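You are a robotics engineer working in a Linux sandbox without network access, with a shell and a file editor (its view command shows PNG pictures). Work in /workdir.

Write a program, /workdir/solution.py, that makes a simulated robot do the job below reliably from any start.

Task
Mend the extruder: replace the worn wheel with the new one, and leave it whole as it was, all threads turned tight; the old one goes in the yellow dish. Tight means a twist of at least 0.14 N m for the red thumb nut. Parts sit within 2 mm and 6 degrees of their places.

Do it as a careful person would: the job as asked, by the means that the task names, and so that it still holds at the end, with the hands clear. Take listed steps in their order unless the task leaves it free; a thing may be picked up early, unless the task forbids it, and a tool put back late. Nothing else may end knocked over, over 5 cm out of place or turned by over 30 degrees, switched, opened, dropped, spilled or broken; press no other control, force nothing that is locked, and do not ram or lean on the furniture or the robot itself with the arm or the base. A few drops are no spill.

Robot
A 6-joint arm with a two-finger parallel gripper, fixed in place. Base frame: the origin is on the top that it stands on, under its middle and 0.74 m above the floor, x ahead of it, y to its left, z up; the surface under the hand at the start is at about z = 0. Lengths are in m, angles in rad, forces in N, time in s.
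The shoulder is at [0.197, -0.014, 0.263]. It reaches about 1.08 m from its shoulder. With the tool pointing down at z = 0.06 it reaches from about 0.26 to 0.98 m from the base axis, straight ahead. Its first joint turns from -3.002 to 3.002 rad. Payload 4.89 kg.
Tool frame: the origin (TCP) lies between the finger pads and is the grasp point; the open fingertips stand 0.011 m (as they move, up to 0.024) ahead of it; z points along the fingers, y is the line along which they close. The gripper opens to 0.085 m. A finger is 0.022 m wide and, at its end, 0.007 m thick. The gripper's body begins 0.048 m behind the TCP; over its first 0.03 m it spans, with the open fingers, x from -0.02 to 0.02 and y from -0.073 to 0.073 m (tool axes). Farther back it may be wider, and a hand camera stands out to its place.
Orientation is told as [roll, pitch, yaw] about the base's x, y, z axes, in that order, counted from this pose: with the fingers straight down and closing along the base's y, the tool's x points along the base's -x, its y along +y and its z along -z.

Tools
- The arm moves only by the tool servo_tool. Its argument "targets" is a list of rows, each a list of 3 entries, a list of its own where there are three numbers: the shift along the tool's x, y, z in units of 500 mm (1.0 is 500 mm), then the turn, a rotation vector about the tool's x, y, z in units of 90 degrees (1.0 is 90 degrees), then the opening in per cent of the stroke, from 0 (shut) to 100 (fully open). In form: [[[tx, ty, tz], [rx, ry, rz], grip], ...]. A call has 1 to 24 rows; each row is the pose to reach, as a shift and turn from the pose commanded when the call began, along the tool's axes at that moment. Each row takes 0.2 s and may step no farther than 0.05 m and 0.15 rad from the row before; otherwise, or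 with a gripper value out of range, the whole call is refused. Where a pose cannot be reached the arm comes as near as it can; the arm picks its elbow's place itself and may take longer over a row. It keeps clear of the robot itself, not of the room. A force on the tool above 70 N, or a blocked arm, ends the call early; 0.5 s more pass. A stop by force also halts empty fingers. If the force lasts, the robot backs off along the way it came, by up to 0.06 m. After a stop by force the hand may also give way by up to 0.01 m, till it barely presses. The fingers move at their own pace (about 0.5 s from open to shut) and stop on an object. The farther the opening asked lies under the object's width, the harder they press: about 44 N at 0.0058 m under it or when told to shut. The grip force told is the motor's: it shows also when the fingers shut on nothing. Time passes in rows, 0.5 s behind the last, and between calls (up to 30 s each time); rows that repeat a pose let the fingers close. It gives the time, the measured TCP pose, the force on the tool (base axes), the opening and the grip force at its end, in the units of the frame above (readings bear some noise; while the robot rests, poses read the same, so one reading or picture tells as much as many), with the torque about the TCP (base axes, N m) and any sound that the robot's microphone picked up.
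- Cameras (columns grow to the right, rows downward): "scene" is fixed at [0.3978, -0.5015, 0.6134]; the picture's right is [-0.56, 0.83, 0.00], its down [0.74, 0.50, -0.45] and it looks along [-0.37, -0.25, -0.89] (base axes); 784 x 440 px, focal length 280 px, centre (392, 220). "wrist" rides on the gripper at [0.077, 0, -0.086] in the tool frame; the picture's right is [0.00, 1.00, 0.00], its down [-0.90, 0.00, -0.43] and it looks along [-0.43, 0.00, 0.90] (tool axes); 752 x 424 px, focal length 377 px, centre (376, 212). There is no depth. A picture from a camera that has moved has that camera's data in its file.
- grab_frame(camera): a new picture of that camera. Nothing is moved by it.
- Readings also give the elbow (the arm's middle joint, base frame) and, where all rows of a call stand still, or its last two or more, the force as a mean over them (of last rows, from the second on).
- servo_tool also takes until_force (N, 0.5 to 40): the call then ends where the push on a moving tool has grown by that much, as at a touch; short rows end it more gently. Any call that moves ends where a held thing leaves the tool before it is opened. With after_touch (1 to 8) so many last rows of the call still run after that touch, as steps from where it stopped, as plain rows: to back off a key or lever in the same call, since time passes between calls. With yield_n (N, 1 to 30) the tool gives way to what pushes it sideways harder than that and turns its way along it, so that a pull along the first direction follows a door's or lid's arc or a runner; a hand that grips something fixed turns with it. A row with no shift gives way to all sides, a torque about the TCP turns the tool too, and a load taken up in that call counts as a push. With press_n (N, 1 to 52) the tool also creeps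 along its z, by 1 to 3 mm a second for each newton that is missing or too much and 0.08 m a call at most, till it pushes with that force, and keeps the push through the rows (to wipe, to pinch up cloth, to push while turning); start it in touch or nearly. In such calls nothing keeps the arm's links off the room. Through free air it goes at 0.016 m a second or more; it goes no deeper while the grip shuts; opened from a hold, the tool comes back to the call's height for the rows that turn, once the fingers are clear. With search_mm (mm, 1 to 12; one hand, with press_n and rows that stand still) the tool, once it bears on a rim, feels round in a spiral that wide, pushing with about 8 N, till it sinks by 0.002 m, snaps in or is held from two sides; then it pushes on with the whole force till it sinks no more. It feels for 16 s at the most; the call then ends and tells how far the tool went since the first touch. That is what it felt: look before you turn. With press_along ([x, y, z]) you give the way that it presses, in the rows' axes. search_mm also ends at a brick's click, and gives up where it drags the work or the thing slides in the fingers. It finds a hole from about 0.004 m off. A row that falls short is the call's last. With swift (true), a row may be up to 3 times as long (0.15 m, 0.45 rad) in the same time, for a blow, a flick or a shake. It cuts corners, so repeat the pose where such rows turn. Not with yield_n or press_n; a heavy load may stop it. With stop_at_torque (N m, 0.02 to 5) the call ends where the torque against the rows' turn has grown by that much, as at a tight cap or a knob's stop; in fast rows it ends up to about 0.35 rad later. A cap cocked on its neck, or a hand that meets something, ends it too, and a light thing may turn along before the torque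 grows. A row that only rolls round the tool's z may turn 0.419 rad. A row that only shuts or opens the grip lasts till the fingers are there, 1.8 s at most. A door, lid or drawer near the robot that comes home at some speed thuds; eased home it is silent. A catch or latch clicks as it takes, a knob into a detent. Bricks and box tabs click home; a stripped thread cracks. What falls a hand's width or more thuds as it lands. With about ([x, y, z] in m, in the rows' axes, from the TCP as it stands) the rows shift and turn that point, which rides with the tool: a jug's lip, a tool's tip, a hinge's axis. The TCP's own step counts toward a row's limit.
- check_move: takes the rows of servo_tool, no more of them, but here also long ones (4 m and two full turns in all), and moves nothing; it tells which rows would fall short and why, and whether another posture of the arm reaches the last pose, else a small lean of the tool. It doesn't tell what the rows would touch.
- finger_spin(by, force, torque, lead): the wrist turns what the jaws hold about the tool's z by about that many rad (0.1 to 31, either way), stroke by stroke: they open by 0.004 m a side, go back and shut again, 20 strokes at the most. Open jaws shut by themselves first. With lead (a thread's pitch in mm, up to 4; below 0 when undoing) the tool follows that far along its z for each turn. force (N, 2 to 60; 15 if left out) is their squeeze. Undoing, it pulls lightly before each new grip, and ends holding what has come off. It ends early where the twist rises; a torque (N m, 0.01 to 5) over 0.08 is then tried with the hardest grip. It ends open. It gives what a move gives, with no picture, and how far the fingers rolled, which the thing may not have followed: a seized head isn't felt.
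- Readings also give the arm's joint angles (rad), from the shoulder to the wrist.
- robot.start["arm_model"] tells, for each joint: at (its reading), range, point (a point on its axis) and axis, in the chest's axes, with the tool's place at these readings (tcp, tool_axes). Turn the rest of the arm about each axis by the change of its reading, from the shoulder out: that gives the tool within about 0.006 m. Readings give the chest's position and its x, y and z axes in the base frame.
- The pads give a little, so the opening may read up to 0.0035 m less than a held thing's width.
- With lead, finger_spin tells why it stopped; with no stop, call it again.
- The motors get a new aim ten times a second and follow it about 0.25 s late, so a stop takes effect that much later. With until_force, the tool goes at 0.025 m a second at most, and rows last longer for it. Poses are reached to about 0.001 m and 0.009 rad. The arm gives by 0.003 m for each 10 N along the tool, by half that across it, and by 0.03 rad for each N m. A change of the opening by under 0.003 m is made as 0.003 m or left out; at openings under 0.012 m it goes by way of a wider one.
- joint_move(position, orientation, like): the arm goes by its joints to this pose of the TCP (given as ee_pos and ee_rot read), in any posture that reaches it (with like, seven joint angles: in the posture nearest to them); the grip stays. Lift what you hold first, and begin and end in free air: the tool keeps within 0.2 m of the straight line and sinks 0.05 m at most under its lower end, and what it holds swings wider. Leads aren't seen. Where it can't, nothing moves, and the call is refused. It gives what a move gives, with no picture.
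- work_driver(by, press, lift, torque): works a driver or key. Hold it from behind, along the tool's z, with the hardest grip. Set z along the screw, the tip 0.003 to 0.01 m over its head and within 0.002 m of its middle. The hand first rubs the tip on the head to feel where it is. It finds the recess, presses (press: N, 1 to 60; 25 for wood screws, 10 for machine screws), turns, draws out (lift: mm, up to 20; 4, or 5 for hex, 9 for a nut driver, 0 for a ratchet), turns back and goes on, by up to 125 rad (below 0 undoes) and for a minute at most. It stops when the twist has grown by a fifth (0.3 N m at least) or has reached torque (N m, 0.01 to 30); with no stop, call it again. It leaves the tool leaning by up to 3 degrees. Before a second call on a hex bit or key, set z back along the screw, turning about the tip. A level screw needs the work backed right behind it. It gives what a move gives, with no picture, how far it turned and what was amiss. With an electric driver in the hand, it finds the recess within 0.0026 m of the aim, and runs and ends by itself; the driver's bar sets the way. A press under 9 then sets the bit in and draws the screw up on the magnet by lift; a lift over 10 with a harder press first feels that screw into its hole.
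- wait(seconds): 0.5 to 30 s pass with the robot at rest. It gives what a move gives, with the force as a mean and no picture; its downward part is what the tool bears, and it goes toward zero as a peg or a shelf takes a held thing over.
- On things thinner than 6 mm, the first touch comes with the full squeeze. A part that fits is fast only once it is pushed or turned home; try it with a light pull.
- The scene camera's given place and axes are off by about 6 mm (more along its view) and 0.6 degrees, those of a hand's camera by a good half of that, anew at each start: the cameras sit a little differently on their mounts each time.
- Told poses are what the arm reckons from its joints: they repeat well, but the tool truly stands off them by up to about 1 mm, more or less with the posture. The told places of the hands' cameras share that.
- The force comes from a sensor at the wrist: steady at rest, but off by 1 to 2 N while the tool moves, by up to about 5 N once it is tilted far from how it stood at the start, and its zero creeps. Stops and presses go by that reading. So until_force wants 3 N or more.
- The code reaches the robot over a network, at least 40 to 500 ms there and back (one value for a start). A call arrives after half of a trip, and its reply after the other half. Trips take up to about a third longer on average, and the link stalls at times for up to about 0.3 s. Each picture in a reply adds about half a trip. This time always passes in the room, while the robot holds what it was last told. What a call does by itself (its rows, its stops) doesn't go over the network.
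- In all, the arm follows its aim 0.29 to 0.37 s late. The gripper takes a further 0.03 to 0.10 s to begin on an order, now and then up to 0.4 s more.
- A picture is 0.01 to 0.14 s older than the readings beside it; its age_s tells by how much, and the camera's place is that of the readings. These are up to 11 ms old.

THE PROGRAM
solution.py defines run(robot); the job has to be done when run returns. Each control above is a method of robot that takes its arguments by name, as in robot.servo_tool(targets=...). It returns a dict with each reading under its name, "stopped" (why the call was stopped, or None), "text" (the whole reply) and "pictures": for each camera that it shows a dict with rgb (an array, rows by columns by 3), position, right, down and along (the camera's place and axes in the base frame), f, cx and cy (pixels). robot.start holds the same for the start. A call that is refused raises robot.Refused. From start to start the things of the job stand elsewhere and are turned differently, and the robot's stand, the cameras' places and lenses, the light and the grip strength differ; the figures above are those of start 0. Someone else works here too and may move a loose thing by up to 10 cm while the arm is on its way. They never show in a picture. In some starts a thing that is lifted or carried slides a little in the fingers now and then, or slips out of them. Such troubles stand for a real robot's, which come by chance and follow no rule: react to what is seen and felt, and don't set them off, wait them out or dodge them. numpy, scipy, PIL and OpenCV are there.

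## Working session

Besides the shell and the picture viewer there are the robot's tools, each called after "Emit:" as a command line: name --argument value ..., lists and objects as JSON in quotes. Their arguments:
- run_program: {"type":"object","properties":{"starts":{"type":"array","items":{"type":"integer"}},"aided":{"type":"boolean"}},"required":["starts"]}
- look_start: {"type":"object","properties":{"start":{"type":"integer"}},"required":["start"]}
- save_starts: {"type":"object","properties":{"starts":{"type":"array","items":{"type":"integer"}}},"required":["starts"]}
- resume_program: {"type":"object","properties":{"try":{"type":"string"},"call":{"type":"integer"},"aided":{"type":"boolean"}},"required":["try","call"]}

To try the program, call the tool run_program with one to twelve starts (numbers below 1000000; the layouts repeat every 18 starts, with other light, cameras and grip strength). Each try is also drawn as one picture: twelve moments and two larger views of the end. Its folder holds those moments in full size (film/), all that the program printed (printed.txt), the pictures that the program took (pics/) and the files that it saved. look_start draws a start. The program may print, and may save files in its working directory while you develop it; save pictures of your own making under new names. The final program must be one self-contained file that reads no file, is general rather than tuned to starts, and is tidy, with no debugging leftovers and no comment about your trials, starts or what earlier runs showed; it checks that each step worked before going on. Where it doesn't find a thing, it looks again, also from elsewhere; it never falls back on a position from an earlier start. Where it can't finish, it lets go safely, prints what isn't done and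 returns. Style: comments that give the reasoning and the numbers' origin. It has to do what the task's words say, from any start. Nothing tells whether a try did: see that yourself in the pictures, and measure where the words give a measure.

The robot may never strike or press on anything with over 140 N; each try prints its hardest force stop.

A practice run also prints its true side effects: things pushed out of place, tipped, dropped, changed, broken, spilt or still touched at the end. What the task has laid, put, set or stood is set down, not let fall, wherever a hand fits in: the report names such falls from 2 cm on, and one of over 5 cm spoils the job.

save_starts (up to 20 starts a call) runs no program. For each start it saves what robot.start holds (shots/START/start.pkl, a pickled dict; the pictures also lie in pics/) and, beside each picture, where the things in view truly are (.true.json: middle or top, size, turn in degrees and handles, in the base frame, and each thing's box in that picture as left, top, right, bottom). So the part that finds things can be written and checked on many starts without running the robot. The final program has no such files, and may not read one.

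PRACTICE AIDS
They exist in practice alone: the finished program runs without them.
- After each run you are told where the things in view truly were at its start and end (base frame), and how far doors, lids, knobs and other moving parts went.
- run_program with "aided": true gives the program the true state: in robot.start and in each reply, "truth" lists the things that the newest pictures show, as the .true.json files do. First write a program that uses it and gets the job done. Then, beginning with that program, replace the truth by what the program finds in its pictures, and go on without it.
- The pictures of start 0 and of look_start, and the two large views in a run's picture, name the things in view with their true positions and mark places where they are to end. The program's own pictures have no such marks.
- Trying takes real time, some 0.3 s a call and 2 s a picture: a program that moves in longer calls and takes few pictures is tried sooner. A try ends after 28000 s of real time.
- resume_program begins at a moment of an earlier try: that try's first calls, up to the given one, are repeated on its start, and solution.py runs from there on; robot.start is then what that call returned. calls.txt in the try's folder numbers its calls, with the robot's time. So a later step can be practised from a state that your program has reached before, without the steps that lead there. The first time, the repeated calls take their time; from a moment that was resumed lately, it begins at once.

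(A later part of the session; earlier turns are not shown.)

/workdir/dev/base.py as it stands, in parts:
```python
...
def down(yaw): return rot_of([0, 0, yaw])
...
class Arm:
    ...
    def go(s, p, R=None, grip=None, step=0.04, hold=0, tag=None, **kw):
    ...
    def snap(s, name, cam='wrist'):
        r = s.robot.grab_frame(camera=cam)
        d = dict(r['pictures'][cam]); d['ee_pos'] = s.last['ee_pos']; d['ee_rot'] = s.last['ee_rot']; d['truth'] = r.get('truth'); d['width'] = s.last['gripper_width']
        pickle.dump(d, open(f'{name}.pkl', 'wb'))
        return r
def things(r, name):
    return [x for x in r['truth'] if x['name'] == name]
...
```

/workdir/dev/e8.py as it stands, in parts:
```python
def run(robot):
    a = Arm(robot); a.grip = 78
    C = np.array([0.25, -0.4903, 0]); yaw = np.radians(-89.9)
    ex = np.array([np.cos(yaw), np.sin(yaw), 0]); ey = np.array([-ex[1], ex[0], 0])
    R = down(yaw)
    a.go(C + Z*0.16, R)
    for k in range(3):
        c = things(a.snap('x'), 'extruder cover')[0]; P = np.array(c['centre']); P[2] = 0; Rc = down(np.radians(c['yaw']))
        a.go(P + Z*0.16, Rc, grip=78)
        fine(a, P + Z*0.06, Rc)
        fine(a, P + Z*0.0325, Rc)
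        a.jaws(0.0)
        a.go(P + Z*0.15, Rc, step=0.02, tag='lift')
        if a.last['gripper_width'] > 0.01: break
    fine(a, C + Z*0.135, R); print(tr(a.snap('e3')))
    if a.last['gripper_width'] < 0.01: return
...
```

Emit:
resume_program --try "011_start0" --call 133 --aided true

```text
start 0: the program ran to its end; ended at 589 s after 34 calls; force stops 1, the hardest at 79 N; side effects: feed body was pushed out of place; feed cover is still touched; picture: runs/012_start0/film.png
truly, at the start (base frame, m): new wheel middle [0.33, -0.337, 0.017], turned -132.0 degrees; extruder cover middle [0.25, -0.49, 0.087], turned -90.0 degrees; red thumb nut middle [0.25, -0.452, 0.098], turned -90.0 degrees; red thumb nut middle [0.25, -0.528, 0.098], turned -90.0 degrees; feed scrap top [0.275, -0.64, 0.013], turned -90.0 degrees; extruder middle [0.25, -0.49, 0.056], turned -90.0 degrees; repair jig plate middle [0.265, -0.49, 0.01], turned -90.0 degrees; yellow dish middle [0.275, -0.64, 0.02], turned -90.0 degrees
truly, at the end (base frame, m): extruder cover middle [0.24, -0.44, 0.095], turned 129.0 degrees; red thumb nut middle [0.19, -0.37, 0.016], turned -87.0 degrees; red thumb nut middle [0.19, -0.309, 0.016], turned -102.0 degrees; worn wheel middle [0.275, -0.647, 0.021], turned -90.0 degrees; feed scrap top [0.275, -0.64, 0.013], turned -90.0 degrees; extruder middle [0.24, -0.44, 0.063], turned 129.0 degrees; repair jig plate middle [0.265, -0.49, 0.01], turned -90.0 degrees; yellow dish middle [0.275, -0.64, 0.02], turned -90.0 degrees; extruder leaflet middle [0.535, -0.438, 0.133], turned -96.0 degrees
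21] y-90.0 t0; extruder [0.249, -0.49, 0.143] y-90.0 t1
# cover 545.9 [0.2497, -0.4902, 0.0971] [-0.005, 0.0, -1.569] F [-1.0, -0.7, -4.1] T [0.06, -0.16, 0.01] w 0.068 30.5 | 
new wheel [0.249, -0.49, 0.125] y-129.0 t1; extruder cover [0.25, -0.49, 0.141] y-90.0 t0; red thumb nut [0.19, -0.369, 0.016] y-87.0 t0; red thumb nut [0.19, -0.309, 0.016] y-102.0 t0; worn wheel [0.275, -0.647, 0.021] y-90.0 t0; extruder [0.249, -0.49, 0.108] y-90.0 t1
# jaws 547.1 [0.2497, -0.4901, 0.0971] [-0.005, 0.0, -1.569] F [-0.72, -0.54, -4.0] T [0.05, -0.14, 0.01] w 0.068 30.5 | 
new wheel [0.249, -0.49, 0.186] y-129.0 t1; extruder cover [0.25, -0.49, 0.202] y-90.0 t0; red thumb nut [0.19, -0.369, 0.016] y-87.0 t0; red thumb nut [0.19, -0.309, 0.016] y-102.0 t0; worn wheel [0.275, -0.647, 0.021] y-90.0 t0; extruder [0.249, -0.49, 0.169] y-90.0 t1
fine 0 [-0.1 -0.1  0.8] [-0.002, -0.004, -1.569]
fine 3 [  0.2   1.7 -21.5] [0.004, 0.0, -1.567]
# jaws 558.2 [0.1898, -0.3708, 0.057] [0.004, 0.0, -1.567] F [-0.93, 3.85, 36.69] T [0.28, 0.01, 0.01] w 0.068 31.1 | stops so far: 1, the hardest at 79 N
# lift 560.1 [0.1902, -0.3693, 0.1513] [0.005, 0.002, -1.567] F [-0.6, -0.6, -4.8] T [0.08, -0.12, 0.0] w 0.068 31.2 | stops so far: 1, the hardest at 79 N
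fine 0 [-0.2  0.1 -0.8] [-0.005, -0.002, -1.567]
new wheel [0.25, -0.452, 0.168] y-128.0 t0; extruder cover [0.25, -0.452, 0.182] y-90.0 t0; red thumb nut [0.19, -0.37, 0.016] y-87.0 t0; red thumb nut [0.19, -0.309, 0.016] y-102.0 t0; worn wheel [0.275, -0.647, 0.021] y-90.0 t0; extruder [0.25, -0.452, 0.151] y-90.0 t0
# nut 567.5 [0.25, -0.4524, 0.1156] [-0.004, -0.002, -1.567] F [-0.4, -0.7, -5.1] T [0.11, -0.06, -0.01] w 0.068 31.4 | stops so far: 1, the hardest at 79 N
new wheel [0.25, -0.452, 0.144] y-128.0 t0; extruder cover [0.25, -0.452, 0.159] y-90.0 t0; red thumb nut [0.19, -0.37, 0.016] y-87.0 t0; red thumb nut [0.19, -0.309, 0.016] y-102.0 t0; worn wheel [0.275, -0.647, 0.021] y-90.0 t0; extruder [0.25, -0.452, 0.127] y-90.0 t0
# spin 588.4 [0.2498, -0.4528, 0.1133] [-0.002, 0.002, -0.874] F [-0.1, -0.35, 0.77] T [0.06, -0.03, -0.01] w 0.046 44.0 | stops so far: 1, the hardest at 79 N | fingers rolled: 2.443 | strokes: 2 | stopped: the grip shut on nothing
new wheel [0.24, -0.44, 0.08] y97.0 t0; extruder cover [0.24, -0.44, 0.095] y129.0 t0; red thumb nut [0.19, -0.37, 0.016] y-87.0 t0; red thumb nut [0.19, -0.309, 0.016] y-102.0 t0; worn wheel [0.275, -0.647, 0.021] y-90.0 t0; extruder [0.24, -0.44, 0.063] y129.0 t0
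```

```bash
cd /workdir; cat runs/012*/printed.txt | sed 's/worn wheel[^;]*;//' | cut -c1-330; tail -1 runs/012*/calls.txt
```

```text
fine 0 [ 0.2 -0.1 -0.2] [-0.004, -0.002, -1.573]
fine 3 [ -0.1   1.5 -11. ] [0.002, -0.007, -1.569]
# jaws 534.2 [0.2499, -0.4916, 0.0435] [-0.002, -0.009, -1.569] F [-4.96, 8.54, 55.52] T [0.55, 0.01, 0.13] w 0.0688 34.5 | 
# lift 536.1 [0.25, -0.4886, 0.1368] [0.001, 0.005, -1.569] F [0.1, -0.3, -5.3] T [0.04, -0.01, 0.0] w 0.068 31.2 | 
fine 3 [-0.1  0.   2.9] [0.001, 0.005, -1.569]
new wheel [0.249, -0.49, 0.16] y-129.0 t1; extruder cover [0.25, -0.49, 0.175] y-90.0 t0; red thumb nut [0.19, -0.369, 0.016] y-87.0 t0; red thumb nut [0.19, -0.309, 0.016] y-102.0 t0;  extruder [0.249, -0.49, 0.143] y-90.0 t1
# cover 545.9 [0.2497, -0.4902, 0.0971] [-0.005, 0.0, -1.569] F [-1.0, -0.7, -4.1] T [0.06, -0.16, 0.01] w 0.068 30.5 | 
new wheel [0.249, -0.49, 0.125] y-129.0 t1; extruder cover [0.25, -0.49, 0.141] y-90.0 t0; red thumb nut [0.19, -0.369, 0.016] y-87.0 t0; red thumb nut [0.19, -0.309, 0.016] y-102.0 t0;  extruder [0.249, -0.49, 0.108] y-90.0 t1
# jaws 547.1 [0.2497, -0.4901, 0.0971] [-0.005, 0.0, -1.569] F [-0.72, -0.54, -4.0] T [0.05, -0.14, 0.01] w 0.068 30.5 | 
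new wheel [0.249, -0.49, 0.186] y-129.0 t1; extruder cover [0.25, -0.49, 0.202] y-90.0 t0; red thumb nut [0.19, -0.369, 0.016] y-87.0 t0; red thumb nut [0.19, -0.309, 0.016] y-102.0 t0;  extruder [0.249, -0.49, 0.169] y-90.0 t1
fine 0 [-0.1 -0.1  0.8] [-0.002, -0.004, -1.569]
fine 3 [  0.2   1.7 -21.5] [0.004, 0.0, -1.567]
# jaws 558.2 [0.1898, -0.3708, 0.057] [0.004, 0.0, -1.567] F [-0.93, 3.85, 36.69] T [0.28, 0.01, 0.01] w 0.068 31.1 | stops so far: 1, the hardest at 79 N
# lift 560.1 [0.1902, -0.3693, 0.1513] [0.005, 0.002, -1.567] F [-0.6, -0.6, -4.8] T [0.08, -0.12, 0.0] w 0.068 31.2 | stops so far: 1, the hardest at 79 N
fine 0 [-0.2  0.1 -0.8] [-0.005, -0.002, -1.567]
new wheel [0.25, -0.452, 0.168] y-128.0 t0; extruder cover [0.25, -0.452, 0.182] y-90.0 t0; red thumb nut [0.19, -0.37, 0.016] y-87.0 t0; red thumb nut [0.19, -0.309, 0.016] y-102.0 t0;  extruder [0.25, -0.452, 0.151] y-90.0 t0
# nut 567.5 [0.25, -0.4524, 0.1156] [-0.004, -0.002, -1.567] F [-0.4, -0.7, -5.1] T [0.11, -0.06, -0.01] w 0.068 31.4 | stops so far: 1, the hardest at 79 N
new wheel [0.25, -0.452, 0.144] y-128.0 t0; extruder cover [0.25, -0.452, 0.159] y-90.0 t0; red thumb nut [0.19, -0.37, 0.016] y-87.0 t0; red thumb nut [0.19, -0.309, 0.016] y-102.0 t0;  extruder [0.25, -0.452, 0.127] y-90.0 t0
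# spin 588.4 [0.2498, -0.4528, 0.1133] [-0.002, 0.002, -0.874] F [-0.1, -0.35, 0.77] T [0.06, -0.03, -0.01] w 0.046 44.0 | stops so far: 1, the hardest at 79 N | fingers rolled: 2.443 | strokes: 2 | stopped: the grip shut on nothing
new wheel [0.24, -0.44, 0.08] y97.0 t0; extruder cover [0.24, -0.44, 0.095] y129.0 t0; red thumb nut [0.19, -0.37, 0.016] y-87.0 t0; red thumb nut [0.19, -0.309, 0.016] y-102.0 t0;  extruder [0.24, -0.44, 0.063] y129.0 t0
167 588.5 s grab_frame
```

```bash
cd /workdir; python3 - <<'EOF'
s=open('dev/e8.py').read()
s=s.replace("""    a.go(C + Z*0.16, R)
    for k in range(3):
""","""    held = a.last['gripper_width'] > 0.01
    a.grip = 0 if held else 78
    a.go(C + Z*0.16, R)
    for k in range(0 if held else 3):
""")
open('dev/e8.py','w').write(s)
EOF
cat dev/base.py dev/e8.py > solution.py
```

```text
(no output)
```

Emit:
resume_program --try "011_start0" --call 133 --aided true

```text
start 0: the program ran to its end; ended at 712 s after 26 calls; force stops 0; side effects: none; picture: runs/013_start0/film.png
truly, at the start (base frame, m): new wheel middle [0.33, -0.337, 0.017], turned -132.0 degrees; extruder cover middle [0.25, -0.49, 0.087], turned -90.0 degrees; red thumb nut middle [0.25, -0.452, 0.098], turned -90.0 degrees; red thumb nut middle [0.25, -0.528, 0.098], turned -90.0 degrees; feed scrap top [0.275, -0.64, 0.013], turned -90.0 degrees; extruder middle [0.25, -0.49, 0.056], turned -90.0 degrees; repair jig plate middle [0.265, -0.49, 0.01], turned -90.0 degrees; yellow dish middle [0.275, -0.64, 0.02], turned -90.0 degrees
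truly, at the end (base frame, m): extruder cover middle [0.25, -0.49, 0.088], turned -89.0 degrees; red thumb nut middle [0.25, -0.452, 0.098], turned -121.0 degrees; red thumb nut middle [0.19, -0.309, 0.016], turned -102.0 degrees; worn wheel middle [0.275, -0.647, 0.021], turned -90.0 degrees; feed scrap top [0.275, -0.64, 0.013], turned -90.0 degrees; extruder middle [0.25, -0.49, 0.056], turned -89.0 degrees; repair jig plate middle [0.265, -0.49, 0.01], turned -90.0 degrees; yellow dish middle [0.275, -0.64, 0.02], turned -90.0 degrees; extruder leaflet middle [0.535, -0.438, 0.133], turned -96.0 degrees
6 | 
# lift 540.4 [0.1904, -0.3694, 0.1501] [0.004, 0.002, -1.564] F [-0.4, -0.5, 0.0] T [0.07, -0.07, 0.0] w 0.022 43.4 | 
fine 1 [-0.3  0.3 -0.3] [-0.004, -0.003, -1.572]
extruder cover [0.25, -0.491, 0.088] y-90.0 t0; red thumb nut [0.25, -0.452, 0.118] y-87.0 t0; red thumb nut [0.19, -0.309, 0.016] y-102.0 t0; worn wheel [0.275, -0.647, 0.021] y-90.0 t0; extruder [0.25, -0.491, 0.056] y-90.0 t0
# nut 548.0 [0.25, -0.452, 0.1235] [0.002, -0.004, -1.573] F [-0.7, 0.6, 1.0] T [-0.04, -0.15, -0.01] w 0.022 43.8 | stopped in row 18: the force on the tool changed by as much as was asked; the commanded pose now lies on the row's line, as far along as the tool got
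extruder cover [0.25, -0.49, 0.088] y-90.0 t0; red thumb nut [0.25, -0.452, 0.103] y-87.0 t0; red thumb nut [0.19, -0.309, 0.016] y-102.0 t0; worn wheel [0.275, -0.647, 0.021] y-90.0 t0; extruder [0.25, -0.49, 0.056] y-90.0 t0
# spin 565.2 [0.2497, -0.4518, 0.123] [-0.002, 0.0, -1.569] F [-0.15, -0.58, 0.15] T [0.12, -0.03, 0.01] w 0.0327 0.1 | fingers rolled: 3.142 | strokes: 3
extruder cover [0.249, -0.49, 0.088] y-90.0 t0; red thumb nut [0.249, -0.452, 0.103] y94.0 t0; red thumb nut [0.19, -0.309, 0.016] y-102.0 t0; worn wheel [0.275, -0.647, 0.021] y-90.0 t0; extruder [0.25, -0.49, 0.056] y-90.0 t0
# spin 628.1 [0.2503, -0.4517, 0.1207] [0.002, -0.002, 2.26] F [-0.33, -1.04, 0.6] T [0.11, -0.08, -0.02] w 0.0327 0.0 | fingers rolled: 18.151 | strokes: 7
extruder cover [0.249, -0.489, 0.088] y-90.0 t0; red thumb nut [0.25, -0.451, 0.101] y134.0 t0; red thumb nut [0.19, -0.309, 0.016] y-102.0 t0; worn wheel [0.275, -0.647, 0.021] y-90.0 t0; extruder [0.25, -0.489, 0.056] y-90.0 t0
# spin 689.3 [0.2493, -0.4511, 0.1182] [0.0, -0.002, 2.26] F [-0.1, -0.95, 0.6] T [0.14, -0.05, 0.0] w 0.0327 0.1 | fingers rolled: 15.708 | strokes: 6
extruder cover [0.249, -0.489, 0.088] y-90.0 t0; red thumb nut [0.249, -0.451, 0.099] y-45.0 t0; red thumb nut [0.19, -0.309, 0.016] y-102.0 t0; worn wheel [0.275, -0.647, 0.021] y-90.0 t0; extruder [0.249, -0.489, 0.056] y-90.0 t0
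# spin 712.0 [0.2503, -0.452, 0.1179] [-0.002, -0.001, -2.519] F [-0.22, -0.68, 0.48] T [0.08, -0.05, -0.01] w 0.0331 0.0 | fingers rolled: 1.449 | strokes: 3 | stopped: the twist at the wrist rose to the torque asked for
extruder cover [0.25, -0.49, 0.088] y-89.0 t0; red thumb nut [0.25, -0.452, 0.098] y-121.0 t0; red thumb nut [0.19, -0.309, 0.016] y-102.0 t0; worn wheel [0.275, -0.647, 0.021] y-90.0 t0; extruder [0.25, -0.49, 0.056] y-89.0 t0
```

```bash
cd /workdir; cat runs/013*/printed.txt | sed 's/worn wheel[^;]*;//; s/new wheel[^;]*;//' | cut -c1-330; tail -1 runs/013*/calls.txt
```

```text
fine 0 [-0.5 -0.2  0.1] [-0.004, -0.002, -1.564]
extruder cover [0.25, -0.49, 0.116] y-90.0 t0; red thumb nut [0.19, -0.369, 0.016] y-87.0 t0; red thumb nut [0.19, -0.309, 0.016] y-102.0 t0;  extruder [0.25, -0.491, 0.056] y-90.0 t0
# cover 529.6 [0.2503, -0.4908, 0.1067] [-0.004, -0.003, -1.564] F [0.2, -0.1, 1.4] T [-0.02, 0.01, 0.02] w 0.046 43.5 | stopped in row 18: the force on the tool changed by as much as was asked; the commanded pose now lies on the row's line, as far along as the tool got
extruder cover [0.25, -0.491, 0.088] y-90.0 t0; red thumb nut [0.19, -0.369, 0.016] y-87.0 t0; red thumb nut [0.19, -0.309, 0.016] y-102.0 t0;  extruder [0.25, -0.491, 0.056] y-90.0 t0
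# jaws 531.0 [0.2503, -0.4908, 0.1067] [-0.004, -0.002, -1.564] F [0.12, -0.09, 0.9] T [-0.01, 0.03, 0.02] w 0.0604 0.1 | 
extruder cover [0.25, -0.491, 0.088] y-90.0 t0; red thumb nut [0.19, -0.369, 0.016] y-87.0 t0; red thumb nut [0.19, -0.309, 0.016] y-102.0 t0;  extruder [0.25, -0.491, 0.056] y-90.0 t0
fine 0 [ 0.  -0.4 -0.1] [0.003, 0.002, -1.573]
fine 0 [-0.1  0.1 -0.3] [0.003, 0.002, -1.573]
# jaws 538.5 [0.1901, -0.369, 0.0358] [0.004, 0.002, -1.564] F [-0.29, -0.06, 0.9] T [0.01, -0.02, 0.01] w 0.022 43.6 | 
# lift 540.4 [0.1904, -0.3694, 0.1501] [0.004, 0.002, -1.564] F [-0.4, -0.5, 0.0] T [0.07, -0.07, 0.0] w 0.022 43.4 | 
fine 1 [-0.3  0.3 -0.3] [-0.004, -0.003, -1.572]
extruder cover [0.25, -0.491, 0.088] y-90.0 t0; red thumb nut [0.25, -0.452, 0.118] y-87.0 t0; red thumb nut [0.19, -0.309, 0.016] y-102.0 t0;  extruder [0.25, -0.491, 0.056] y-90.0 t0
# nut 548.0 [0.25, -0.452, 0.1235] [0.002, -0.004, -1.573] F [-0.7, 0.6, 1.0] T [-0.04, -0.15, -0.01] w 0.022 43.8 | stopped in row 18: the force on the tool changed by as much as was asked; the commanded pose now lies on the row's line, as far along as the tool got
extruder cover [0.25, -0.49, 0.088] y-90.0 t0; red thumb nut [0.25, -0.452, 0.103] y-87.0 t0; red thumb nut [0.19, -0.309, 0.016] y-102.0 t0;  extruder [0.25, -0.49, 0.056] y-90.0 t0
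# spin 565.2 [0.2497, -0.4518, 0.123] [-0.002, 0.0, -1.569] F [-0.15, -0.58, 0.15] T [0.12, -0.03, 0.01] w 0.0327 0.1 | fingers rolled: 3.142 | strokes: 3
extruder cover [0.249, -0.49, 0.088] y-90.0 t0; red thumb nut [0.249, -0.452, 0.103] y94.0 t0; red thumb nut [0.19, -0.309, 0.016] y-102.0 t0;  extruder [0.25, -0.49, 0.056] y-90.0 t0
# spin 628.1 [0.2503, -0.4517, 0.1207] [0.002, -0.002, 2.26] F [-0.33, -1.04, 0.6] T [0.11, -0.08, -0.02] w 0.0327 0.0 | fingers rolled: 18.151 | strokes: 7
extruder cover [0.249, -0.489, 0.088] y-90.0 t0; red thumb nut [0.25, -0.451, 0.101] y134.0 t0; red thumb nut [0.19, -0.309, 0.016] y-102.0 t0;  extruder [0.25, -0.489, 0.056] y-90.0 t0
# spin 689.3 [0.2493, -0.4511, 0.1182] [0.0, -0.002, 2.26] F [-0.1, -0.95, 0.6] T [0.14, -0.05, 0.0] w 0.0327 0.1 | fingers rolled: 15.708 | strokes: 6
extruder cover [0.249, -0.489, 0.088] y-90.0 t0; red thumb nut [0.249, -0.451, 0.099] y-45.0 t0; red thumb nut [0.19, -0.309, 0.016] y-102.0 t0;  extruder [0.249, -0.489, 0.056] y-90.0 t0
# spin 712.0 [0.2503, -0.452, 0.1179] [-0.002, -0.001, -2.519] F [-0.22, -0.68, 0.48] T [0.08, -0.05, -0.01] w 0.0331 0.0 | fingers rolled: 1.449 | strokes: 3 | stopped: the twist at the wrist rose to the torque asked for
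extruder cover [0.25, -0.49, 0.088] y-89.0 t0; red thumb nut [0.25, -0.452, 0.098] y-121.0 t0; red thumb nut [0.19, -0.309, 0.016] y-102.0 t0;  extruder [0.25, -0.49, 0.056] y-89.0 t0
159 712.2 s grab_frame
```

```bash
cd /workdir; cat > dev/e9.py <<'EOF'
def run(robot):
    a = Arm(robot)
    c = things(robot.start, 'extruder cover')[0]
    C = np.array(c['centre']); yaw = np.radians(c['yaw']); C[2] = 0
    ex = np.array([np.cos(yaw), np.sin(yaw), 0]); ey = np.array([-ex[1], ex[0], 0])
    a.go([a.cp[0], a.cp[1], 0.42], hold=1, tag='up'); a.snap('h0')
    rad = np.arctan2(C[1], C[0]-0.06)
    a.go(C + Z*0.42, down(rad), hold=1, tag='over'); a.snap('h1')
    a.go(C + Z*0.3, down(yaw+np.pi/2), hold=1); a.snap('h2')
    for i, (dy, z, ox, oy) in enumerate([(90,0.15,0,0),(90,0.21,0.03,0.02),(45,0.14,0,0),(0,0.15,0,0),(0,0.21,0.02,-0.03),(-45,0.14,0,0),(-90,0.21,-0.03,0),(-90,0.15,0,0)]):
        a.go(C + Z*z + ex*ox + ey*oy, down(yaw+np.radians(dy)), hold=2, tag='v%d'%i); r = a.snap('v%d' % i)
    w = things(r, 'new wheel') or things(robot.start, 'new wheel'); W = np.array(w[0]['centre']); W[2] = 0
    a.go(W + Z*0.16, down(yaw), hold=1, tag='w', grip=40); a.snap('w0')
    a.go(W + Z*0.075, down(yaw), hold=2, tag='w'); a.snap('w1')
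    a.go(W + Z*0.16, down(yaw), hold=1, tag='w'); print(a.snap('s', 'scene')['truth'])
EOF
cat dev/base.py dev/e9.py > solution.py
```

```text
(no output)
```

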